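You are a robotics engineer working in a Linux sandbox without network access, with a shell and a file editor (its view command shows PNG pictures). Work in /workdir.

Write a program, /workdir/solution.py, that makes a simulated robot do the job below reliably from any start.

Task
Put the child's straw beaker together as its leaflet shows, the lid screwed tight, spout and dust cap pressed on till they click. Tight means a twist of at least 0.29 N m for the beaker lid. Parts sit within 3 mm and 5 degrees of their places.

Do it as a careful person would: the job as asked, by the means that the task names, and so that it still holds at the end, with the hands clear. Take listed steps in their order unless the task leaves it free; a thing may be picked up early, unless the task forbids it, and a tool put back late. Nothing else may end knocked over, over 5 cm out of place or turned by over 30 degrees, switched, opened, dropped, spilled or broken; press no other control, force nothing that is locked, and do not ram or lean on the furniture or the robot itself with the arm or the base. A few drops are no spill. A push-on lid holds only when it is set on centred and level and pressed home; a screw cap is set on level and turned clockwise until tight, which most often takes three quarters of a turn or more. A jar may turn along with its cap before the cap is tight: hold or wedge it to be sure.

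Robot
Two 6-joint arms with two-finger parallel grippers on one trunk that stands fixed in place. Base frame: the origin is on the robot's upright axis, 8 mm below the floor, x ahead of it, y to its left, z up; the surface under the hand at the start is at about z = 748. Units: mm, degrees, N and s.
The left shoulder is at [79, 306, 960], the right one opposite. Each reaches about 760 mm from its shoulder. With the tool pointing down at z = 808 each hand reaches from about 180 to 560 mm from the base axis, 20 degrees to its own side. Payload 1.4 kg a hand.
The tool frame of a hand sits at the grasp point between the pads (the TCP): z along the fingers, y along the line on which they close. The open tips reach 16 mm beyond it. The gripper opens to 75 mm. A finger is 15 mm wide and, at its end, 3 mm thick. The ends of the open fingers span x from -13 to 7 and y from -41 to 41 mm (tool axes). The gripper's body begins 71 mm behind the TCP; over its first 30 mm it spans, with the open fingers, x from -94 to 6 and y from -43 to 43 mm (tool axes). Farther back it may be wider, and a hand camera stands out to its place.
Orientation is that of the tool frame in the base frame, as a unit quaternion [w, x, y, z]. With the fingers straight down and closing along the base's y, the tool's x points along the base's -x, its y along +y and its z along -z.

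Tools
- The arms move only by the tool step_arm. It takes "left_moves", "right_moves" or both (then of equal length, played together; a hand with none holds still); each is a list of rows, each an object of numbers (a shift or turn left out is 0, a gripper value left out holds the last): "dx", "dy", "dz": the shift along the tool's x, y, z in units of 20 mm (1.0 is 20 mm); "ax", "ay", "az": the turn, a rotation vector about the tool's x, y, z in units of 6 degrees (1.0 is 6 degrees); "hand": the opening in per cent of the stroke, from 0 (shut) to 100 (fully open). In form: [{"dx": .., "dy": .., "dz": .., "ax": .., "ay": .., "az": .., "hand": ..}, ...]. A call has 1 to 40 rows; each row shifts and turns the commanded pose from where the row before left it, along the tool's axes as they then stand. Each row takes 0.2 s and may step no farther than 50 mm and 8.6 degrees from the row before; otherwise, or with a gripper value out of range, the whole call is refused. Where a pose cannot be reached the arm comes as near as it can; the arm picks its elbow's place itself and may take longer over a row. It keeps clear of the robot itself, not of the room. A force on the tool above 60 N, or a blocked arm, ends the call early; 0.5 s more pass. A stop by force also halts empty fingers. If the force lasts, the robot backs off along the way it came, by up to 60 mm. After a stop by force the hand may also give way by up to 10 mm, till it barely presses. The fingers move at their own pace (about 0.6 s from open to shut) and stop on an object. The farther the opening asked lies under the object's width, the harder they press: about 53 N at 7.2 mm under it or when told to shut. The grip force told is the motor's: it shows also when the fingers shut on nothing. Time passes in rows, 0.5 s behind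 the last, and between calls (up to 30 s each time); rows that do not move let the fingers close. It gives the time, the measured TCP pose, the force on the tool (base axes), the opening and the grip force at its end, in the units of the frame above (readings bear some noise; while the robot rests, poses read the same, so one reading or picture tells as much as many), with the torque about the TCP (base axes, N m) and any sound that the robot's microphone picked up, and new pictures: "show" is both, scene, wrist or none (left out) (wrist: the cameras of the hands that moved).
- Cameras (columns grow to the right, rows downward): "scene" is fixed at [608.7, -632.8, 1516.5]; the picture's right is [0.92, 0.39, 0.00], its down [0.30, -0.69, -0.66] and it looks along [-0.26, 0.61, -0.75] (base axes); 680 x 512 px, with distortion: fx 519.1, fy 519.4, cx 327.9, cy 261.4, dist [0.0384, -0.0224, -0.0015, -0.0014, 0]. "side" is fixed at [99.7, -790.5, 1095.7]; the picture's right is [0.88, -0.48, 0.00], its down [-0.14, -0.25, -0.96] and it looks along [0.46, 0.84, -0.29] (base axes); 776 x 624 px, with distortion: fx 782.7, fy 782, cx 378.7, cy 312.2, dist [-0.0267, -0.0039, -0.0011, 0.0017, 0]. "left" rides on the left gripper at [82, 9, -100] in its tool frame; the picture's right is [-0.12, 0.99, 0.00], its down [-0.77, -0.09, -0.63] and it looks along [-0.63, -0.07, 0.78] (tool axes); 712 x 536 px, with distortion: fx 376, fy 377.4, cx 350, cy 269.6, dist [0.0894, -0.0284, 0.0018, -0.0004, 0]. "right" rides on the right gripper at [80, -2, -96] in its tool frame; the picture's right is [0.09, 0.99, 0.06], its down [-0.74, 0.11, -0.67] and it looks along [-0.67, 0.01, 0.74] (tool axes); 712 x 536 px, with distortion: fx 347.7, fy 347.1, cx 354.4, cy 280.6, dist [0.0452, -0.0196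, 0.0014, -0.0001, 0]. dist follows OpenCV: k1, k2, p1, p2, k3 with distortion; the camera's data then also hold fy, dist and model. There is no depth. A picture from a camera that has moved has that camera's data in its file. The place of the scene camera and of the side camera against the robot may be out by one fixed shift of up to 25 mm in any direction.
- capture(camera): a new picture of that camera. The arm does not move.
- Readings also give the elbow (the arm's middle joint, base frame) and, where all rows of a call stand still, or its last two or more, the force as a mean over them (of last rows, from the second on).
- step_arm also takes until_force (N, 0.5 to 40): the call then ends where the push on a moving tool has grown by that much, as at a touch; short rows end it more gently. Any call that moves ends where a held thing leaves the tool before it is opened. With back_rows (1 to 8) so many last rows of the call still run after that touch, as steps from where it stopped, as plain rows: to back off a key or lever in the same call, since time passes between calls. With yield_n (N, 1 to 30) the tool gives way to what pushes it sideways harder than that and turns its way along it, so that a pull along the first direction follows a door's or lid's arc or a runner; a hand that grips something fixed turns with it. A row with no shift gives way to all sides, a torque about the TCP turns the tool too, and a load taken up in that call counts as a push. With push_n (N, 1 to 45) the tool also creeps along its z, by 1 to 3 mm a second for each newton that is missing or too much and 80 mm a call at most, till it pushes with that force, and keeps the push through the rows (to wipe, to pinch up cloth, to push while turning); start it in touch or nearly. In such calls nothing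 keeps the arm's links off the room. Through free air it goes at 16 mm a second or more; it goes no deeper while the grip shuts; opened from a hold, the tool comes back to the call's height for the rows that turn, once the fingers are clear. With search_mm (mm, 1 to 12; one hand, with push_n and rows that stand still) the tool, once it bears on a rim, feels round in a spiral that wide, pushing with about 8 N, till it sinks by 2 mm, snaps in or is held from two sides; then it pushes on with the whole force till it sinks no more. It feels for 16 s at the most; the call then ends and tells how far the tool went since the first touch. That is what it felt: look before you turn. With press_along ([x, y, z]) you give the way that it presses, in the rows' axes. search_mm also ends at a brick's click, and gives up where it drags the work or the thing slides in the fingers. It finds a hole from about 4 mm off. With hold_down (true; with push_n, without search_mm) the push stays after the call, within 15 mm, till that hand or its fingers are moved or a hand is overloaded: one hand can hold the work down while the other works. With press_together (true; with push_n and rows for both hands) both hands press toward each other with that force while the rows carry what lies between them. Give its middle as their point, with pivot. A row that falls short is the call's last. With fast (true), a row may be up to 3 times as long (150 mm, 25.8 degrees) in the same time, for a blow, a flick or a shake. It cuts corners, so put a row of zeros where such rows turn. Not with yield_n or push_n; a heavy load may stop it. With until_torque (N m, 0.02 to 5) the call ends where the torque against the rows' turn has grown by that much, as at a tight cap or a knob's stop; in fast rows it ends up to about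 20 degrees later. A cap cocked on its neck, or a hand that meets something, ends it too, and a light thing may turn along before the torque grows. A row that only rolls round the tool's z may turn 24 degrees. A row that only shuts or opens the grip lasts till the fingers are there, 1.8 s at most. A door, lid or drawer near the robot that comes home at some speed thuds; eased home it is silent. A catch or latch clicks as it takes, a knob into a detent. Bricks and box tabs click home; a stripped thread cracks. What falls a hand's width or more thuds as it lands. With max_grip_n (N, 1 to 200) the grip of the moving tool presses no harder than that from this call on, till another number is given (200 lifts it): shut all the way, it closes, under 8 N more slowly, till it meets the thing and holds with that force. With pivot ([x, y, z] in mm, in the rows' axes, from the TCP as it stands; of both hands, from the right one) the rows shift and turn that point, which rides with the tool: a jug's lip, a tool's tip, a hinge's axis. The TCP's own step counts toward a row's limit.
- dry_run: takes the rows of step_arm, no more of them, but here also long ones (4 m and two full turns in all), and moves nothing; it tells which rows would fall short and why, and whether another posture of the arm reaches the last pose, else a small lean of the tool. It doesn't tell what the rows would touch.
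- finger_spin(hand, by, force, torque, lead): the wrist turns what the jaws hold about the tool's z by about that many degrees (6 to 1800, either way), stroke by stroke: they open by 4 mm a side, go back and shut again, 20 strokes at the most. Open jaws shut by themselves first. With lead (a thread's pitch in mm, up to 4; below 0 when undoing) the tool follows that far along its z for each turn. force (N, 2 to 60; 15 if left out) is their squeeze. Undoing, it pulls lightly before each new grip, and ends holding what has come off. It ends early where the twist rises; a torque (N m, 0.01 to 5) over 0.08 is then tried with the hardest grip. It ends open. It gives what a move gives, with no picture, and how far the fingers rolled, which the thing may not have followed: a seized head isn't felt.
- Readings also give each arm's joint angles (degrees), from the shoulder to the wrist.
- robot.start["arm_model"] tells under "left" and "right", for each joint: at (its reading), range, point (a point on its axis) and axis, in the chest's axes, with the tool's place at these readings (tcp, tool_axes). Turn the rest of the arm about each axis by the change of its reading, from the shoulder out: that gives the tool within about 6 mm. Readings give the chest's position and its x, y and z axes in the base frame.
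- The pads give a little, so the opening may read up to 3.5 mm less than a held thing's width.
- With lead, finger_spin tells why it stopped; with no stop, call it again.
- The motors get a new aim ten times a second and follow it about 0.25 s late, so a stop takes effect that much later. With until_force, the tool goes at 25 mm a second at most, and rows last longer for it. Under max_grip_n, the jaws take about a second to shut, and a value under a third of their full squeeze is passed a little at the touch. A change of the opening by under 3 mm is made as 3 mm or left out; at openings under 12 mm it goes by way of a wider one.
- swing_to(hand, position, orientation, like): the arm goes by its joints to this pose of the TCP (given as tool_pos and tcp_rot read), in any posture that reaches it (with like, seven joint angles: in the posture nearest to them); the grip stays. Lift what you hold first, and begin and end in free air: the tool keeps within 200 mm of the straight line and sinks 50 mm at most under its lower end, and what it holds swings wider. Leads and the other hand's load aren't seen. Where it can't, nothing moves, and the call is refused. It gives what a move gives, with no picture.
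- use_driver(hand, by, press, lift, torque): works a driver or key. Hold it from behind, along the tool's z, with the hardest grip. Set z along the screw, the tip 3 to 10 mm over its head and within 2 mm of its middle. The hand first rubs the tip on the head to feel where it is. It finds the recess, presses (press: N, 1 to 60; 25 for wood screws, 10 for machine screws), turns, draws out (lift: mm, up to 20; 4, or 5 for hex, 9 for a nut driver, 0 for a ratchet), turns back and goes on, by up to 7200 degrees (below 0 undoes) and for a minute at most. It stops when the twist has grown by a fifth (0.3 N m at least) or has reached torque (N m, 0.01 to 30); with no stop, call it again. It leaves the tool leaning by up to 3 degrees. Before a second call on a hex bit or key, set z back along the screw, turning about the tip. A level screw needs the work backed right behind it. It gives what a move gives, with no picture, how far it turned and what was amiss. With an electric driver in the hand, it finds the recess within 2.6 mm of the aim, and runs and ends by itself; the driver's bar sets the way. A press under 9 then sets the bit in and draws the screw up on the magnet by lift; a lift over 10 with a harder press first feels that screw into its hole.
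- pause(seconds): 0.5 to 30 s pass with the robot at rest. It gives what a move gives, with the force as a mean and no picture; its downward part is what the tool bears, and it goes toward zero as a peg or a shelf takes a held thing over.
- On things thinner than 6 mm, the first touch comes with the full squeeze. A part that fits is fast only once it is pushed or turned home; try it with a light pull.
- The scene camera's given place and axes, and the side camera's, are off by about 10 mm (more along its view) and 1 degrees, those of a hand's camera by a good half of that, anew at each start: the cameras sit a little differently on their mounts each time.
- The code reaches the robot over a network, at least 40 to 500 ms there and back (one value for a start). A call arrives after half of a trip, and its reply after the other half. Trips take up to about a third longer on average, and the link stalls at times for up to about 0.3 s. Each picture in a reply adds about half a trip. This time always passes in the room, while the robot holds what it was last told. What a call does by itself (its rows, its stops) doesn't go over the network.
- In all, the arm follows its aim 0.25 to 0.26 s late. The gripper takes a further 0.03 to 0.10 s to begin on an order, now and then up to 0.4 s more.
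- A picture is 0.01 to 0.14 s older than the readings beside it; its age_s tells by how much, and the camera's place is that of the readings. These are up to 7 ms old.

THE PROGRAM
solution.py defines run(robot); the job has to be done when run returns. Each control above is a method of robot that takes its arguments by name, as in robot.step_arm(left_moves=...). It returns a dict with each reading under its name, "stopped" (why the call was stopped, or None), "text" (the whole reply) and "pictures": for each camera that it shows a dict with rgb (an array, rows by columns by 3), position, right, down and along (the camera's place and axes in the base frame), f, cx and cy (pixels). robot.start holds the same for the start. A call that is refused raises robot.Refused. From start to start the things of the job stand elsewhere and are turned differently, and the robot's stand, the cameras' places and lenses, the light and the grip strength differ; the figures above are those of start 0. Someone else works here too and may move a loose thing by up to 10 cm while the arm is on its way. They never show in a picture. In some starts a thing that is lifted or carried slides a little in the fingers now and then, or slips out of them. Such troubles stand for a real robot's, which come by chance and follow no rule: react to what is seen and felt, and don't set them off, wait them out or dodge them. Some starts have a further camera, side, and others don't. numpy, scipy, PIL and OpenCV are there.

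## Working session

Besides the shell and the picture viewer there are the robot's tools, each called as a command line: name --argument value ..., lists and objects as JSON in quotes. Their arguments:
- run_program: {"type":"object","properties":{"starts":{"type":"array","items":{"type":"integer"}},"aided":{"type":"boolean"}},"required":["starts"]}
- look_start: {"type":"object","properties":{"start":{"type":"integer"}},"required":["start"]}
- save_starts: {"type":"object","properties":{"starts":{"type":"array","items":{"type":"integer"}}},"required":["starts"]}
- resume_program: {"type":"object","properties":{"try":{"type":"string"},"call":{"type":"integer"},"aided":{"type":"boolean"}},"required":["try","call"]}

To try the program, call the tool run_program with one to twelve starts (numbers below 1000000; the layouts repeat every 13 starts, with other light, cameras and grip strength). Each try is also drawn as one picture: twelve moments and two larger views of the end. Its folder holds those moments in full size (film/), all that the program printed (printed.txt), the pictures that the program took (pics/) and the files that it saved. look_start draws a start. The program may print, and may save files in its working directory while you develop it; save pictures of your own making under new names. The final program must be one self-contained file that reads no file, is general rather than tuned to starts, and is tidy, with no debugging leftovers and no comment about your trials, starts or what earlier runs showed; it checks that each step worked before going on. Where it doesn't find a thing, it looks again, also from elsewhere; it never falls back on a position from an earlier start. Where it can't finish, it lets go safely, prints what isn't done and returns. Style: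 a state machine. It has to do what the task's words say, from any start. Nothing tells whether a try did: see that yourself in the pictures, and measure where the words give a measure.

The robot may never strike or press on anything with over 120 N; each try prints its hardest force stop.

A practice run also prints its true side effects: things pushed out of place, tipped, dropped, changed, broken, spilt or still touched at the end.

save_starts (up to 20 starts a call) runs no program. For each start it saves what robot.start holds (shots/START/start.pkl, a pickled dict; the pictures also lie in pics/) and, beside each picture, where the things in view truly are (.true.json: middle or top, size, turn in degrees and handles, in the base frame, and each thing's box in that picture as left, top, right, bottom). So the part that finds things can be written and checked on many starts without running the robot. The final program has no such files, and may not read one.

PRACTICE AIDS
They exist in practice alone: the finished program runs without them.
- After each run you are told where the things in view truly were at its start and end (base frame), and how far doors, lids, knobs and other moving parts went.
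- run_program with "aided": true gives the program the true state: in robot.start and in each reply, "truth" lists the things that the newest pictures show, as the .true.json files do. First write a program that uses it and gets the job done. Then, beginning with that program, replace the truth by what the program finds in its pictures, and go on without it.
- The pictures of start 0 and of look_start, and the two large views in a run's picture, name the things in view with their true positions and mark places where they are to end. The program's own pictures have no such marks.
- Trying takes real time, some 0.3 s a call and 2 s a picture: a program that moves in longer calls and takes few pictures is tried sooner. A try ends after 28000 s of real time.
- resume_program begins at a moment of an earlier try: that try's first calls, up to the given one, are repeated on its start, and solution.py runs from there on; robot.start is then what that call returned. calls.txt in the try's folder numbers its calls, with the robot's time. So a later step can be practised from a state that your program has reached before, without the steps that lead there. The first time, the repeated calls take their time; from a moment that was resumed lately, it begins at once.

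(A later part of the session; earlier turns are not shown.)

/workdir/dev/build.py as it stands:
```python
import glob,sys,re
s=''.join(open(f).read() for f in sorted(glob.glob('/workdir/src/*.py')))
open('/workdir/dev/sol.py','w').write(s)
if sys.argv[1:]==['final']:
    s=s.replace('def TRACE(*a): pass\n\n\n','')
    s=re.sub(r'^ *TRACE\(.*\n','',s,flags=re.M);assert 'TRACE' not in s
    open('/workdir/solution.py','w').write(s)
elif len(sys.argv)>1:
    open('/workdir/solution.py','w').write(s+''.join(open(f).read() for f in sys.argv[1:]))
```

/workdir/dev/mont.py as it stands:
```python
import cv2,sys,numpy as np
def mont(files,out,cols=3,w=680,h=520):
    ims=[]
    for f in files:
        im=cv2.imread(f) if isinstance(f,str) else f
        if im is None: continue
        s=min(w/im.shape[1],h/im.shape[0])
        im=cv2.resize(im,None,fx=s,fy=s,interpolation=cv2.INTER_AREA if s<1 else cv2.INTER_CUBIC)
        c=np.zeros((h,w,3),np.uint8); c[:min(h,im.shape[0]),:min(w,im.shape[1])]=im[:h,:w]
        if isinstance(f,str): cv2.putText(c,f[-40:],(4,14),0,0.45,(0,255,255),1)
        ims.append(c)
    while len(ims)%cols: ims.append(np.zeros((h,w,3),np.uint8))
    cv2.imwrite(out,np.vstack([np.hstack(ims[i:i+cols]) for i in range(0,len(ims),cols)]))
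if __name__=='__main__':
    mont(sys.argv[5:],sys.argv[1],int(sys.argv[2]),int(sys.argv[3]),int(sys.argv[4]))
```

```bash
cd /workdir && cat src/d_arm.py
```

```text
# ------------------------------------------------------------------------------------------------
# Arms
# ------------------------------------------------------------------------------------------------

STROKE = 75.0
ROW_KEYS, ROW_UNITS = ("dx", "dy", "dz", "ax", "ay", "az"), leeway(20, 6)
SHOULDER, IN_WRIST = np.eye(6)[1], np.arange(6) > 2
FINGERTIP = np.array([1.0, 0.0, 16.0])
PAD = np.array([0.0, 0.0, 8.0])
BACK = shift(-40 * Z)  # from a grasp to where the tool comes from and goes to


class Setback(Exception):
    """A step didn't work out. The job looks again and goes on from what it sees."""


class Arm:
    """One arm: its readings, the aim of its motors, what it holds and the calls that move it.

    home is a posture high up and out of the other arm's way, grip the held thing's pose in the
    tool's frame, and sense the way that each joint last moved.
    """

    FRICTION = DEG * np.array([.3, .85, .85, .55, .45, .45])
    STIFFNESS = 1000 * np.array([80, 75, 75, 9, 9, 9])  # N mm a radian

    def __init__(self, robot, name):
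        self.robot, self.name, self.side = robot, name, SIDES[name]
        bracket = inv(self.read_pose(robot.start)) @ camera_pose(robot.start["pictures"][name])
        self.calibration = Calibration(self.side, bracket)
        self.home = DEG * np.array([22 * self.side, 0, 98, 76, 0, 20 * self.side])
        self.held = self.grip = None
        self.clicked = False
        self.sense = np.zeros(6)
        self.read(robot.start)
        self.aim = self.goal = self.joints
        self.push = 0.0

    def read_pose(self, reply):
        rotation = Rotation.from_quat(np.roll(reply[self.name + "_tcp_rot"], -1))
        return shift(reply[self.name + "_tool_pos"]) @ turn(rotation.as_rotvec())

    def read(self, reply):
        self.joints = solve_joints(inv(self.calibration.root) @ self.read_pose(reply))
        self.opening = reply[self.name + "_width"]
        self.force = np.array(reply.get(self.name + "_mean force", reply[self.name + "_ft_force"]))
        self.moment = np.array(reply[self.name + "_moment"])
        if self.held:
            self.held.move(self.tool @ self.grip)

    @property
    def tool(self):
        return self.calibration.tool(self.joints, self.sense)

    def hand(self):
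        return Thing(hand_model(round(self.opening)), pose=self.tool)

    def play(self, rows, **options):
        """Plays rows until they end or the robot stops them, and gives the last reply."""
        for first in range(0, len(rows), 40):
            reply = self.robot.step_arm(**{self.name + "_moves": rows[first:first + 40]}, **options)
            self.read(reply)
            self.clicked |= any(sound in str(reply.get("heard")) for sound in ("snap", "click"))
            if reply["stopped"] or "out of reach" in reply["text"]:
                self.aim, self.push = self.joints, 0.0
                raise Setback(f"the {self.name} arm stopped: {reply['stopped'] or 'out of reach'}")
        return reply

    def send(self, aims, **options):
        """Takes the motors' aim through these joint angles, a row for each where that can be."""
        aims = np.clip(aims, JOINT_LOW - 2 * DEG, JOINT_HIGH + 2 * DEG)
        poses = chain(np.vstack([self.aim, aims]))[:, 6]
        poses = np.vstack([poses[:1]] + [straight(start, end, 48, 8.4 * DEG)
                                         for start, end in zip(poses, poses[1:])])
        steps = [offset(step, np.eye(4)) / ROW_UNITS for step in inv(poses[:-1]) @ poses[1:]]
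        self.aim = aims[-1]
        return self.play([dict(zip(ROW_KEYS, step.tolist())) for step in steps], **options)

    def wind_up(self, joints, push):
        """How far the motors' aim must lie beyond the joints to push straight down at the TCP.

        The first newtons are lost in the big joints' friction and don't reach the wrist.
        """
        frames, pushes = self.calibration.frames(joints), np.maximum(push - 5 * IN_WRIST, 0)
        return -pushes * joint_slopes(frames, frames[6, :3, 3])[2] / self.STIFFNESS

    def follow(self, path, push=0.0, **options):
        """Follows a path of joint angles, while the push on the work goes over to the one given.

        A joint trails its aim by its friction, so the aim leads. In the end it is taken back,
        or else the next jolt would let the joints creep on.
        """
        aims, lead = [], np.zeros(6)
        steps = np.diff(np.vstack([self.goal if self.push else self.joints, path]), axis=0)
        forces = np.linspace(self.push, push, len(path) + 1)[1:]
        for joints, step, force in zip(path, steps, forces):
            lead = np.clip(lead + 4 * step, -self.FRICTION, self.FRICTION)
            self.sense = np.clip(self.sense + step / (0.15 * DEG), -1, 1)
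            aims.append(joints + lead + self.wind_up(joints, force))
        self.goal, self.push = path[-1], push
        return self.send(aims + 3 * aims[-1:] + [aims[-1] - lead], **options)

    def press(self, push):
        """Eases the push over to a new one, with the tool in its place."""
        count = int(abs(push - self.push) / 4) + 1
        return self.follow([self.goal if self.push else self.joints] * count, push)

    def travel(self, joints):
        """Goes through free air, easing in and out. The aim then lies within the friction."""
        count = int(np.abs(joints - self.joints) @ [1, 1, 0.7, 0.5, 0.5, 0.5] / (8 * DEG)) + 3
        shares = (1 - np.cos(np.linspace(0, np.pi, count + 1)[1:])) / 2
        self.follow(self.joints + shares[:, None] * (joints - self.joints))
        self.aim = self.joints + np.clip(self.aim - self.joints, -self.FRICTION, self.FRICTION)

    def glide(self, *tools, step=5.0):
        """Moves the tool straight to each of some poses nearby."""
        path = np.vstack([straight(start, end, step, step * 0.6 * DEG)
                          for start, end in zip([self.tool, *tools], tools)])
        self.follow(self.calibration.joints(path).clip(JOINT_LOW - DEG, JOINT_HIGH + DEG))

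    def aligned(self, pose):
        """The tool's pose that gives the held thing the foot and the axis of this pose."""
        return coaxial(self.tool @ self.grip, pose) @ inv(self.grip)

    def tip(self, joints):
        """Where the held thing's foot, or else the TCP, is; and how the shoulder moves it."""
        frames = self.calibration.frames(joints, self.sense)
        point = (frames[6] @ self.grip if self.held else frames[6])[:3, 3]
        return point, joint_slopes(frames, point)[:3, 1]

    def miss(self, joints):
        """How far the tip is from its place at these joints: beside a dip's way, and in height."""
        goal, way = self.tip(joints)
        error = self.tip(self.joints)[0] - goal
        return np.array([norm(error - way * error[2] / way[2]), abs(error[2])])

    def settle(self, joints, within):
        """Lands on joint angles nearby, with a dying shake that frees the joints from friction."""
        shake = np.outer(np.r_[np.linspace(3, 1, 8) * ([1, -1] * 4), 0],
                         self.FRICTION * [1, 1, -1, 1, 1, 1])
        self.sense = np.zeros(6)
        for attempt in range(20):
            self.send(joints + shake)
            self.aim = joints + (self.joints - joints) / (2 + attempt / 2)
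            if (self.miss(joints) / max(1, attempt / 8) < within).all():
                break

    def reach(self, tool, within, tries=1):
        """Comes up to a pose along the fingers; if so many tries miss it, it settles there."""
        way = np.array([tool @ shift(0.7 * Z * (inv(tool) @ self.tool)[2, 3]), tool])
        for attempt in range(tries):
            self.glide(*way)
            error = offset(self.tool, tool)[:3]
            TRACE("reach", error)
            if norm(error) > 16:
                raise Setback(f"the {self.name} hand has met something")
            if (self.miss(self.calibration.joints(tool, self.sense)) < within).all():
                return
            way = shift(-error / 2) @ way
        self.settle(self.calibration.joints(tool), within)

    def dip(self, depth):
        """Lowers the tip by the shoulder alone: the other joints stay stuck, so it can't stray."""
        change = -SHOULDER * depth / self.tip(self.joints)[1][2]
        self.follow(np.linspace(self.joints, self.joints + change, 7)[1:])

    def hold(self, thing):
        self.held, self.grip = thing, inv(self.tool) @ thing.pose

    def release(self, opening=STROKE):
        """Opens by degrees, so that the thing doesn't cling to a finger."""
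        for width in (self.opening + 3, self.opening + 7, max(opening, self.opening + 10)):
            self.open(width)

    def let_go(self, opening=STROKE):
        self.release(opening)
        self.glide(self.tool @ BACK)

    def roll(self, tool, axis, angles, push=0.0):
        """Turns the tool from a pose through these angles, about an axis between its pads."""
        tools = about((tool @ shift(PAD))[:3, 3], turn(axis, angles)) @ tool
        self.follow(self.calibration.joints(tools), push)

    def open(self, opening=STROKE):
        self.held = None
        self.play([{"hand": float(np.clip(100 * opening / STROKE, 0, 100))}])

    def close(self, force, width=None):
        """Shuts the fingers, on something of this width if one is given."""
        self.play([{"hand": 0}, {}, {}], max_grip_n=force)
        TRACE("width", self.opening, width)
        if width and not max(width - 8, 3) < self.opening < width + 3:
            raise Setback(f"the {self.name} fingers stopped at {self.opening} mm, not {width:.0f}")
```

```bash
cd /workdir
echo '{"setbacks":0,"load":3}' > dev/cfg.json; python3 dev/build.py dev/h.py; P=runs/064_start67/pics; ls $P | grep png | sort -n | awk -F_ '$1>=160 && $1<=200' | tr '\n' ' '; python3 dev/mont.py /tmp/m.jpg 2 712 536 $P/177_*.png $P/178_*.png $P/188_*.png $P/189_*.png
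```

```text
160_right.png 163_left.png 164_right.png 166_left.png 167_right.png 169_left.png 170_right.png 176_left.png 177_right.png 179_left.png 180_right.png 187_left.png 188_right.png 195_right.png [ WARN:0@0.020] global loadsave.cpp:275 findDecoder imread_('runs/064_start67/pics/178_*.png'): can't open/read file: check file path/integrity
[ WARN:0@0.033] global loadsave.cpp:275 findDecoder imread_('runs/064_start67/pics/189_*.png'): can't open/read file: check file path/integrity
```

run_program --starts '[67]' --aided true

```text
start 67: the program ran to its end; ended at 495 s after 254 calls; force stops 0; side effects: none; picture: runs/065_start67/film.png
truly, at the start (base frame, mm): straw beaker body middle [494.0, -74.0, 786.0], turned 86.0 degrees; handle ring middle [589.0, 243.0, 770.0], turned -52.0 degrees; fruit strainer middle [434.0, 163.0, 771.0], turned 42.0 degrees; sealing ring middle [490.0, 72.0, 759.0], turned -101.0 degrees; straw middle [550.0, -395.0, 802.0], turned 61.0 degrees; beaker lid middle [361.0, -434.0, 758.0], turned -118.0 degrees; spout middle [579.0, -295.0, 758.0], turned -107.0 degrees; dust cap middle [375.0, -326.0, 770.0], turned -55.0 degrees; straw board middle [500.0, -352.0, 762.0], turned -77.0 degrees; drying board middle [545.0, 133.0, 772.0], turned -87.0 degrees
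truly, at the end (base frame, mm): straw beaker body middle [413.0, -75.0, 786.0], turned 86.0 degrees; handle ring middle [412.0, -74.0, 792.0], turned -105.0 degrees; fruit strainer middle [413.0, -75.0, 811.0], turned 14.0 degrees; sealing ring middle [412.0, -75.0, 835.0], turned -134.0 degrees; straw middle [550.0, -395.0, 802.0], turned 61.0 degrees; beaker lid middle [361.0, -434.0, 758.0], turned -118.0 degrees; spout middle [579.0, -295.0, 758.0], turned -107.0 degrees; dust cap middle [375.0, -326.0, 770.0], turned -55.0 degrees; straw board middle [500.0, -352.0, 762.0], turned -77.0 degrees; drying board middle [544.0, 133.0, 772.0], turned -87.0 degrees; beaker leaflet middle [787.0, -17.0, 871.0], turned -97.0 degrees
END 254 cpu=121 ["the lid isn't fitted"]
```

View /tmp/m.jpg

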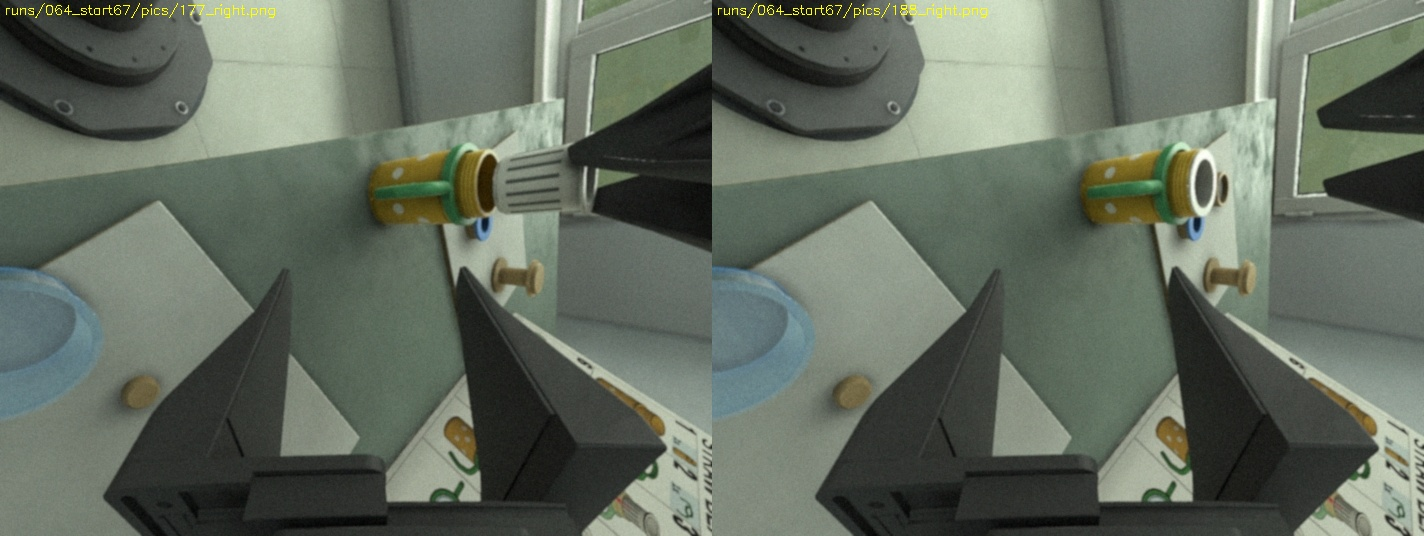

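```bash
cd /workdir && P=runs/064_start67/pics; ls $P | grep png | sort -n | awk -F_ '$1>=195 && $1<=300' | tr '\n' ' '; python3 dev/st.py 065; grep -n "seal" -A12 runs/065_start67/trace.txt | sed -n 1,5p >/dev/null; awk '/PICK sealing/{f=1} f' runs/065_start67/trace.txt | grep -v "track\|miss" | head -90
```

```text
195_right.png 204_right.png 208_right.png 209_left.png 214_right.png 215_left.png 217_right.png 218_left.png 220_right.png 221_left.png 223_right.png 224_left.png 228_right.png 229_left.png 231_right.png 232_left.png 234_right.png 235_left.png 238_right.png 239_left.png 241_right.png 242_left.png 252_right.png 253_left.png 255_right.png 256_left.png 259_right.png 260_left.png 262_right.png 263_left.png 269_right.png 270_left.png 272_right.png 273_left.png 276_right.png 277_left.png 279_right.png 280_left.png 285_right.png 286_left.png 288_right.png 289_left.png 291_right.png 292_left.png 295_right.png 296_left.png 300_right.png 065_start67 | 58 body r c3 p10 put | 77 ring l c18 p20 h h d1.1,-3 s0.9,0.8 | 113 stra l c7 p20 h d1.3,3! d1.8,3! h h d2.7,0! d2.6,0! h h h d1.5,2! d1.9,2! h h d1.2,-2! d2.0,-3 s0.7,-0.0 | 196 seal l c16 p20 h h h d0.7,-0! d1.1,-1! h h d1.2,-3 s0.8,0.4 LOW  

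== 196 t=384 cpu=105 PICK sealing ring left cost 16 pitch 20 open 75 [-26.  50.  80.  31.  -5.  -3.]
    203 reach [ 3.9 -3.1  3.3]
    205 grasp [-1.7 -0.1 -0.4  0.1 -0.2 -0.1]
    206 width 45.6 47.22
== 208 t=413 cpu=105 SET_ON
     214 compare sealing ring 0.72 0.71 
    214 relative [ 0.4  0.1 26.4] [-0.2 -0.8]
     220 compare sealing ring 0.73 0.72 
    220 relative [ 0.6 -2.4  5.1] [-0.6  0.4]
     224 compare sealing ring 0.72 0.73 
    224 relative [ 0.6 -2.1  7.4] [-0.7  1.1]
     232 compare sealing ring 0.73 0.72 
    232 relative [ 1.  -1.8  7.7] [-0.7  0.7]
     235 compare sealing ring 0.73 0.72 
    235 relative [ 0.3 -0.6 -0.4] [-0.6  1.8]
     238 compare sealing ring 0.73 0.71 
    238 relative [ 0.3 -1.1 -0.7] [-0.9  2.8]
     241 compare sealing ring 0.72 0.72 
    241 relative [ 2.5 -3.4  6.3] [-1.8  4. ]
     245 compare sealing ring 0.74 0.72 
    245 relative [ 0.9 -0.4  7. ] [-0.6  0.5]
     248 compare sealing ring 0.77 0.69 
    248 relative [-0.3  1.2 -2.8] [ 0.2 -0.5]
== 252 t=495 cpu=120 CHECK
     254 compare sealing ring 0.76 0.68 
    254 seated [ 0.  -0.8  0.4] [ 0.6 -0.2]
== 254 t=495 cpu=121 CHOOSE
END 254 cpu=121 ["the lid isn't fitted"]
```

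```bash
cd /workdir && cat > /tmp/c.py <<'E'
import cv2,sys,numpy as np
sys.path.insert(0,'dev')
from mont import mont
P='runs/064_start67/pics/'
ims=[]
for n in sys.argv[1:]:
    im=cv2.imread(P+n+'.png')
    hsv=cv2.cvtColor(im,cv2.COLOR_BGR2HSV)
    m=((hsv[...,0]>98)&(hsv[...,0]<120)&(hsv[...,1]>130)).astype(np.uint8)
    k,l,st,c=cv2.connectedComponentsWithStats(m)
    i=1+st[1:,4].argmax(); x,y=c[i].astype(int)
    cr=cv2.getRectSubPix(im,(170,170),(float(x),float(y)))
    cr=cv2.resize(cr,(400,400),interpolation=cv2.INTER_CUBIC); cv2.putText(cr,n,(4,14),0,.5,(0,255,255),1); ims.append(cr)
mont(ims,'/tmp/m.jpg',4,400,400)
E
python3 /tmp/c.py 214_right 215_left 217_right 218_left 220_right 221_left 231_right 232_left 234_right 235_left 259_right 260_left
```

```text
(no output)
```

View /tmp/m.jpg

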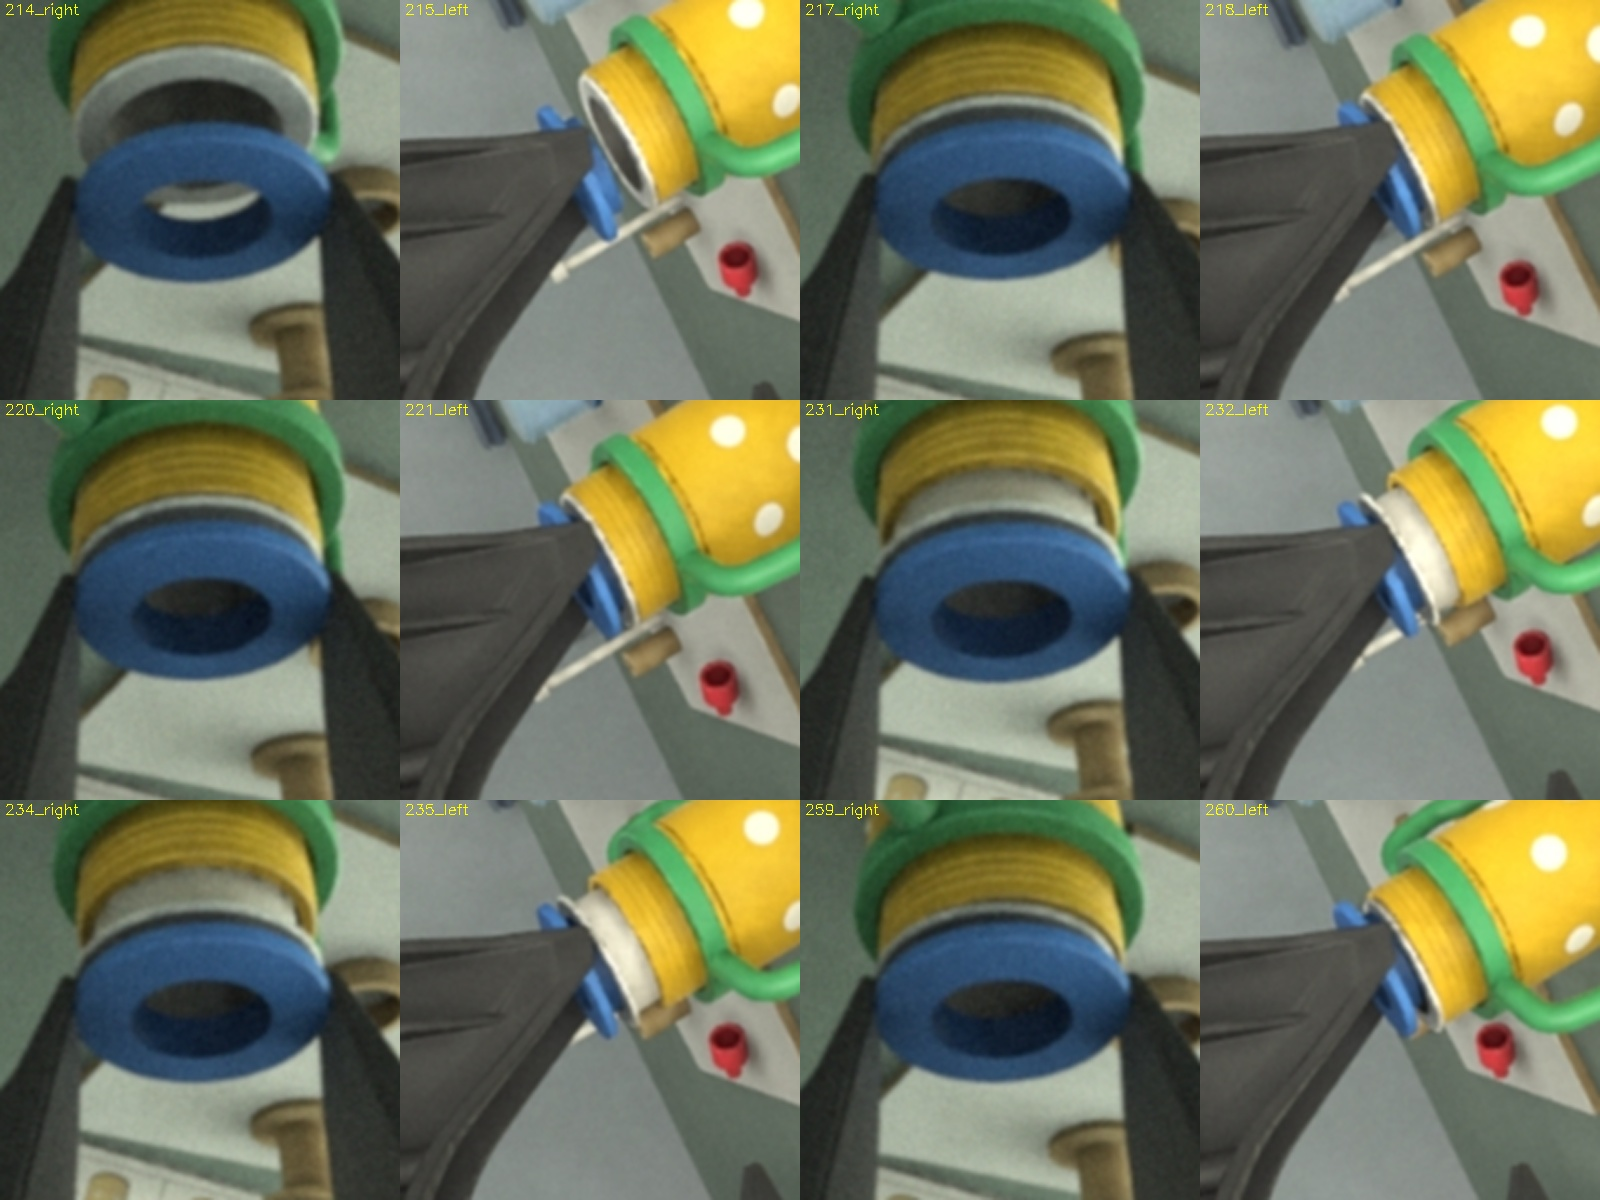

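```bash
cd /workdir && cat src/b_shapes.py
```

```text
# ------------------------------------------------------------------------------------------------
# Shapes. edges(eye) gives points on a shape's edges, the edges' directions and the way out of the
# material; meets(points, rays) tells which lines of sight meet it before and behind the points.
# ------------------------------------------------------------------------------------------------


class Lathe:
    """A solid of revolution. Its profile of (radius, height) runs with the material on its left."""

    def __init__(self, profile, creases=(), at=(0, 0)):
        self.profile = np.array(profile, float)
        self.at = np.r_[at, 0.0]
        self.steps = np.diff(self.profile, axis=0)
        self.normals = unit(self.steps[:, ::-1] * [1, -1])
        counts = (12 + 1.6 * self.profile[1:-1, 0]).astype(int)
        self.corner = np.repeat(np.arange(1, len(self.steps)), counts)
        self.spokes = np.vstack([circle(n) for n in counts])
        self.convex = (dot(self.normals[:-1], self.steps[1:]) < 0)[self.corner - 1]
        self.crease = np.isin(self.corner, creases)
        walls, segment = beads(self.profile, 3.0)
        outward = self.steps[segment, 1] > 2.5
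        self.walls, self.wall = np.tile(walls[outward], (2, 1)), np.tile(segment[outward], 2)

    @staticmethod
    def spun(spokes, section):
        return spokes * section[..., :1] + Z * section[..., 1:]

    def edges(self, eye):
        eye = eye - self.at
        rims = self.spun(self.spokes, self.profile[self.corner])
        before = self.spun(self.spokes, self.normals[self.corner - 1])
        after = self.spun(self.spokes, self.normals[self.corner])
        facing = (dot(eye - rims, before) > 0).astype(int) + (dot(eye - rims, after) > 0)
        shown = (self.convex & (facing == 1)) | (self.crease & (facing == 2))
        normal = self.normals[self.wall]
        cosine = dot(normal, self.walls - [0, eye[2]]) / (normal[:, 0] * norm(eye[:2]) + 1e-9)
        side = np.repeat([1, -1], len(cosine) // 2)
        angle = np.arctan2(eye[1], eye[0]) + side * np.arccos(np.clip(cosine, -1, 1))
        spokes = np.c_[np.cos(angle), np.sin(angle), 0 * angle]
        keep = np.r_[shown, np.abs(cosine) < 0.98]
        points = np.r_[rims, self.spun(spokes, self.walls)] + self.at
        along = np.r_[np.cross(Z, self.spokes), self.spun(spokes, self.steps[self.wall])]
        out = np.r_[unit(before + after), self.spun(spokes, normal)]
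        return points[keep], along[keep], out[keep]

    def meets(self, points, rays):
        points = points - self.at
        radius, height = self.profile[:-1].T
        rise = np.where(self.steps[:, 1] == 0, 1e-2, self.steps[:, 1])
        slope = self.steps[:, 0] / rise
        start, growth = radius + slope * (points[:, 2:] - height), slope * rays[:, 2:]
        a = dot(rays[:, :2], rays[:, :2])[:, None] - growth ** 2
        b = dot(points[:, :2], rays[:, :2])[:, None] - start * growth
        c = dot(points[:, :2], points[:, :2])[:, None] - start ** 2
        root = np.sqrt(np.maximum(b * b - a * c, 0))
        way = np.stack([root - b, -root - b]) / (a + 1e-12)
        share = (points[:, 2:] + way * rays[:, 2:] - height) / rise
        hit = (root > 0) & (share >= 0) & (share <= 1)
        return (hit & (way > 0)).any((0, 2)), (hit & (way < 0)).any((0, 2))

    def surface(self):
        section = np.r_[self.profile[1:-1], beads(self.profile, 4.0)[0]]
        return np.vstack([self.spun(circle(int(4 + 1.8 * s[0])), s) for s in section]) + self.at


class Tube:
    """A round bar bent along a polyline."""

    def __init__(self, line, radius):
        self.centres, segment = beads(line, 3.0)
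        self.along = unit(np.diff(line, axis=0))[segment]
        self.radius = radius

    def edges(self, eye):
        across = np.cross(self.along, unit(eye - self.centres))
        keep = np.tile(norm(across, axis=1) > 0.4, 2)
        out = unit(np.r_[across, -across])
        points = np.tile(self.centres, (2, 1)) + self.radius * out
        return points[keep], np.tile(self.along, (2, 1))[keep], out[keep]

    def meets(self, points, rays):
        to_centre = self.centres - points[:, None]
        way = dot(to_centre, rays[:, None])
        hit = dot(to_centre, to_centre) - way ** 2 < self.radius ** 2
        return (hit & (way > 0)).any(1), (hit & (way < 0)).any(1)

    def surface(self):
        sideways = np.cross(self.along, Y)
        return np.vstack([self.centres + self.radius * (c * sideways + s * Y)
                          for c, s, _ in circle(6)])


class Sheet:
    """A flat rectangle, given by its middle and its two half sides."""

    def __init__(self, middle, first, second):
        self.middle, self.halves = np.array(middle, float), np.array([first, second], float)
        corners = np.array([(1, 1), (-1, 1), (-1, -1), (1, -1), (1, 1)]) @ self.halves + middle
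        self.points, segment = beads(corners, 6.0)
        self.along = np.diff(corners, axis=0)[segment]
        self.normal = unit(np.cross(first, second))

    def edges(self, eye):
        return self.points, self.along, unit(np.cross(self.along, self.normal))

    def meets(self, points, rays):
        way = (self.middle - points) @ self.normal / (rays @ self.normal + 1e-12)
        spot = (points + way[:, None] * rays - self.middle) @ np.linalg.pinv(self.halves)
        return (np.abs(spot) < 1).all(1) & (way > 4), np.zeros(len(points), bool)

    def surface(self):
        ticks = [np.linspace(-1, 1, int(length / 4)) for length in norm(self.halves, axis=1)]
        return grid(*ticks) @ self.halves + self.middle


class Block:
    """A convex solid, given by its corners."""

    def __init__(self, corners, clear=False):
        self.corners, self.clear = np.array(corners, float), clear
        self.faces = np.unique(ConvexHull(self.corners).equations.round(4), axis=0).T

    def gap(self, points):
        """How far points lie outside it, at least."""
        return (points @ self.faces[:3] + self.faces[3]).max(-1)

    @staticmethod
    def edges(eye):
        return np.zeros((3, 0, 3))

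    def meets(self, points, rays):
        rate = rays @ self.faces[:3]
        way = (1.5 - points @ self.faces[:3] - self.faces[3]) / (rate + 1e-12)
        hit = np.where(rate < 0, way, 0).max(1) < np.where(rate > 0, way, np.inf).min(1)
        return hit & (not self.clear), np.zeros(len(points), bool)

    def surface(self):
        chords = itertools.combinations(self.corners, 2)
        return np.vstack([self.corners] + [beads(chord, 20.0)[0] for chord in chords])


class FingerOutline:
    """The outline that the fingers show to the hand's own camera, in the tool's frame."""

    LINE = np.array([(-55, 3.5, -34), (-25, 0.5, -7), (-3.2, -0.2, 15.9), (5.8, 0.5, 15.9),
                     (5.9, 2.8, 15.9), (5.9, 7.6, -11.2), (6, 19.4, -40)])

    def __init__(self, opening):
        points, segment = beads(self.LINE, 1.5)
        along = np.diff(self.LINE, axis=0)[segment]
        out = np.array([-Y, -Y, -Y, Z, Y, Y])[segment]
        self.outline = [np.r_[v, v * [1, -1, 1]] for v in (points + Y * opening / 2, along, out)]

    def edges(self, eye):
        return self.outline

    @staticmethod
    def meets(points, rays):
        return np.zeros((2, len(points)), bool)

    def surface(self):
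        return self.outline[0]


class Grip(NamedTuple):
    """A round place where fingers can close on a thing."""

    height: float
    width: float
    x: float = 0.0
    lean: float = 0.0   # of its axis, from z toward x
    depth: float = 8.0  # how far the fingertips reach past it


@dataclass(eq=False)
class Model:
    """A kind of thing at its nominal size, with its foot at the origin and its axis along z."""

    name: str
    colour: str
    shapes: list
    seat: float = 0.0   # height of its foot over the beaker's, once it is fitted
    entry: float = 0.0  # the same where it has to pass into or over the parts below it
    taper: float = 0.0  # how far its tapered end leads the way there
    proud: float = 0.0  # how far over its seat it rests until it is made fast
    drop: float = 0.0   # how far over its seat it is let go, so that the fingers stay clear
    grips: tuple = ()   # the first is preferred
    hosts: tuple = ()   # the parts that it goes into or over
    squeeze: float = 30.0
    play: float = 0.9   # how far off its axis it may come in
    button: float = 0.0  # height at which the fingertips press it home, if it is a push fit
    rests: tuple = ()   # degrees of tilt at which it can lie
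    clear: bool = False  # whether its own edges show through it

    @property
    def is_round(self):
        return all(isinstance(shape, Lathe) for shape in self.shapes)

    @cached_property
    def cloud(self):
        """Points all over its surface."""
        return np.vstack([shape.surface() for shape in self.shapes])

    @cached_property
    def ball(self):
        """The middle and the radius of a ball that holds it."""
        middle = (self.cloud.min(0) + self.cloud.max(0)) / 2
        return middle, norm(self.cloud - middle, axis=1).max()


HANDLE = np.array([(31, 0, 54.1), (47.5, 0, 52.6), (54.7, 0, 42), (54.7, 0, 16.2), (47, 0, 2.5)])

BODY = Model("beaker body", "yellow", [
    Lathe([(0, 0), (25.8, 0), (29, 2.7), (29, 74.5), (28.5, 75.3), (24.6, 75.3), (24.6, 97.7),
           (23.9, 98.4), (21.3, 98.4), (21.3, 3), (0, 3)], creases=[8])],
    grips=(Grip(91, 49), Grip(62, 58)), rests=(0, 90))
RING = Model("handle ring", "green", [
    Lathe([(28, 50.4), (30.8, 50.4), (30.8, 57.7), (25.4, 57.7), (25.4, 50.4), (28, 50.4)]),
    Tube(HANDLE, 4.3), Tube(HANDLE * [-1, 1, 1], 4.3)],
    seat=24.9, entry=48.0, drop=3, hosts=(BODY,), play=1.2, rests=(0, 60, 180),
    grips=(Grip(54, 61.6), *[Grip(height, 8.6, side * x, side * lean, depth=13)
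                             for height, x, lean in ((30, 54.7, 0), (53, 40.5, 95 * DEG))
                             for side in (1, -1)]))
STRAINER = Model("fruit strainer", "white", [
    Lathe([(12, 0), (17.6, 0), (20.4, 3.9), (20.4, 49.8), (24.1, 49.8), (24.1, 51.5), (17.6, 51.5),
           (17.6, 3), (7, 3), (7, 0), (12, 0)], creases=[6])],
    seat=48.8, entry=95.0, taper=3.4, drop=30, hosts=(BODY,), rests=(0, 86, 180),
    grips=(Grip(51, 48.2),))
SEAL = Model("sealing ring", "blue", [
    Lathe([(14, 0), (15.5, 0), (17, 2), (17, 6.3), (24.2, 6.3), (24.2, 9.3), (23.4, 9.9),
           (13.3, 9.9), (13.3, 0), (14, 0)], creases=[7])],
    seat=94.0, entry=100.3, drop=3, hosts=(STRAINER,), rests=(0, 180),
    grips=(Grip(8.1, 48.4, depth=2.3),), squeeze=10)
LID = Model("lid", "green", [
    Lathe([(15, 21), (25.3, 21), (25.3, 0), (29.2, 0), (29.8, 22.7), (29, 23.8), (18.2, 23.8),
           (18.2, 29.8), (14.7, 29.8), (14.7, 23.8), (8.1, 23.8), (8.1, 31.1), (4.4, 31.1),
           (4.4, 21), (15, 21)], creases=[8, 12])],
    seat=84.0, entry=103.9, proud=4.6, drop=5, hosts=(BODY, SEAL), rests=(0, 90, 180),
    grips=(Grip(15, 59.6),))
STRAW = Model("straw", "white", [
    Lathe([(0, 0), (2.2, 0), (4, 3.6), (4, 104.3), (7.5, 104.3), (7.5, 113.4), (5.9, 115.4),
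           (2.7, 115.4), (2.7, 110), (0, 110)], creases=[7])],
    seat=10.9, entry=114.1, taper=1, drop=8, hosts=(LID,), rests=(0, 88),
    grips=(Grip(110, 15),))
SPOUT = Model("spout", "red", [
    Lathe([(0, 19), (8.4, 19), (8.4, 0), (11.9, 0), (11.9, 19.5), (5.2, 26.6), (5.2, 38.8),
           (3.4, 41.7), (0, 41.7)], creases=[2, 4])],
    seat=107.8, entry=126.3, proud=1.6, drop=9, hosts=(LID,), button=26.6, rests=(0, 90, 109),
    grips=(Grip(14, 23.8), Grip(34, 10.4)))
CAP = Model("dust cap", "pale blue", [
    Lathe([(21, 0), (22, 0), (22, 4.3), (19.5, 4.3), (19.5, 0), (21, 0)]),
    Lathe([(22, 4.3), (22, 45), (18.6, 49.2), (0, 49.2)], creases=[1])],
    seat=107.8, entry=113.8, proud=2, drop=2, hosts=(LID,), button=49.2, play=0.6,
    rests=(0, 90, 180), grips=(Grip(44, 44, depth=7),), squeeze=14, clear=True)
LEAFLET_ORDER = (BODY, RING, STRAINER, SEAL, LID, STRAW, SPOUT, CAP)

BOARD_HALF, BOARD_TOP = 129.9, 8.0
BOARD_FACE = Sheet(Z * BOARD_TOP, X * BOARD_HALF, Y * BOARD_HALF)
PLAIN_BOARD = Model("board", "light", [BOARD_FACE])
STRAW_BOARD = Model("straw board", "any", [
    BOARD_FACE,
    Lathe([(0, 8), (7.3, 8), (7.3, 14.9), (6, 16.4), (0, 16.4)], at=(-60, -60)),
    Lathe([(0, 8), (10.8, 8), (10.8, 48.3), (4.4, 48.3), (4.4, 10), (0, 10)], [3], (60, 60))])
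DRYING_BOARD = Model("drying board", "any", [
    BOARD_FACE,
    Lathe([(0, 8), (28.4, 8), (28.4, 15), (14, 15), (14, 58.9), (28.4, 58.9), (28.4, 61.8),
           (23.4, 61.8), (23.4, 66.6), (22.2, 68.5), (0, 68.5)], at=(0, 60)),
    Lathe([(23, 8), (25.6, 8), (25.6, 18.3), (21.4, 18.3), (21.4, 8), (23, 8)], [3], (-60, -60)),
    Lathe([(19, 8), (21.4, 8), (21.4, 22), (18, 22), (18, 8), (19, 8)], [3], (60, -60))])
LEAFLET = Model("leaflet", "light", [Sheet((0, -29, 133), (210, 0, 0), (0, 67, 132))])


@cache
def hand_model(opening):
    """The fingers at an opening, the gripper's body, the wrist and the camera."""
    tip = [(x, y, 16) for x in (-3, 6) for y in (0, 3)]
    waist = [(-30, 1, -11), (-30, 6, -11), (6, 1, -11), (6, 8.5, -11)]
    heel = [(x, y, -57) for x in (-85, 6) for y in (3, 26)]
    fingers = [Block((np.array(corners) + Y * opening / 2) * [1, side, 1])
               for corners in (tip + waist, waist + heel) for side in (1, -1)]
    half = max(46, opening / 2 + 26)
    return Model("hand", "any", fingers + [
        Block(grid((-94, 8), (-half, half), (-101, -56))),
        Block(grid((-100, 12), (-56, 56), (-270, -125)), clear=True),
        Block(grid((0, 102), (-27, 27), (-122, -80)), clear=True)])


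class Table:
    """What all things share: the height of the table top and the scale of their sizes."""

    def __init__(self, height):
        self.height, self.scale = self.expected = np.array([height, 1.0])

    def expect(self, problem):
        problem.add(self.expected - [self.height, self.scale], {self: np.eye(2)}, [12, 0.05])

    def nudge(self, step):
        self.height, self.scale = step + [self.height, self.scale]


class Thing:
    """A model at a pose, which is None while it isn't known.

    A fit holds it to the pose expected, or to its seat on its carrier, within spread. What it
    carries (load) moves with it.
    """

    def __init__(self, model, table=None, pose=None):
        self.model, self.table = model, table
        self.pose = self.expected = pose
        self.spread = leeway(10, 10)
        self.carrier, self.load = None, []
        self.clicked = False

    @property
    def scale(self):
        return self.table.scale if self.table else 1.0

    @property
    def cloud(self):
        """Points all over its surface, in its own frame."""
        return self.model.cloud * self.scale

    @property
    def radius(self):
        return self.model.ball[1] * self.scale

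    @property
    def middle(self):
        return self.pose[:3, 3] + self.pose[:3, :3] @ self.model.ball[0] * self.scale

    @property
    def points(self):
        """Points all over it and its load, in the base frame."""
        return np.vstack([place(thing.pose, thing.cloud) for thing in [self] + self.load])

    @property
    def grips(self):
        """Its round places for the fingers. A beaker with its lid on is taken by the lid."""
        model, rise = (LID, LID.seat) if LID in [t.model for t in self.load] else (self.model, 0)
        return [Grip(*self.scale * np.array([height + rise, width, x]), *rest)
                for height, width, x, *rest in model.grips]

    def seat_on(self, beaker, above=0.0):
        return beaker.pose @ shift((self.model.seat * self.scale + above) * Z)

    def move(self, pose):
        for thing in self.load:
            thing.pose = pose @ inv(self.pose) @ thing.pose
        self.pose = pose

    def assume(self, pose, spread):
        self.move(pose)
        self.expected, self.spread = pose, spread

    def expect(self, problem):
        expected = coaxial(self.pose, self.seat_on(self.carrier)) if self.carrier else self.expected
        problem.add(offset(expected, self.pose), {self: np.eye(6)}, self.spread)
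        if all(thing.model.is_round for thing in [self] + self.load):
            problem.add(np.zeros(1), {self: np.r_[0 * Z, self.pose[:3, 2]][None]}, 0.1 * DEG)
        if self.table and not self.model.rests:
            above = self.pose[2:3, 3] - self.table.height
            problem.add(-above, {self: np.eye(1, 6, 2), self.table: -np.eye(1, 2)}, 0.1)

    def nudge(self, step):
        self.move(nudged(self.pose, step))

    def local(self, points):
        return (points - self.pose[:3, 3]) @ self.pose[:3, :3] / self.scale

    def hides(self, eye, points):
        rays, to_middle = unit(points - eye), self.middle - eye
        way = rays @ to_middle
        near = (way > 0) & (to_middle @ to_middle - way ** 2 < self.radius ** 2)
        if near.any():
            points, rays = self.local(points[near]), -rays[near] @ self.pose[:3, :3]
            near[near] = np.any([shape.meets(points, rays)[0] for shape in self.model.shapes], 0)
        return near

    def edges(self, eye):
        """Its visible edge points, their normals across the sight, and which are its outline."""
        eye = self.local(eye)
        points, along, out = map(np.vstack, zip(*[s.edges(eye) for s in self.model.shapes]))
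        rays = unit(eye - points)
        hidden, backed = np.any([s.meets(points + 0.3 * out, rays) for s in self.model.shapes], 0)
        hidden &= not self.model.clear
        normals = unit(np.cross(along, rays))
        normals *= np.where(dot(normals, out) < 0, -1, 1)[:, None]
        return (place(self.pose, points[~hidden] * self.scale),
                normals[~hidden] @ self.pose[:3, :3].T, ~backed[~hidden])
```

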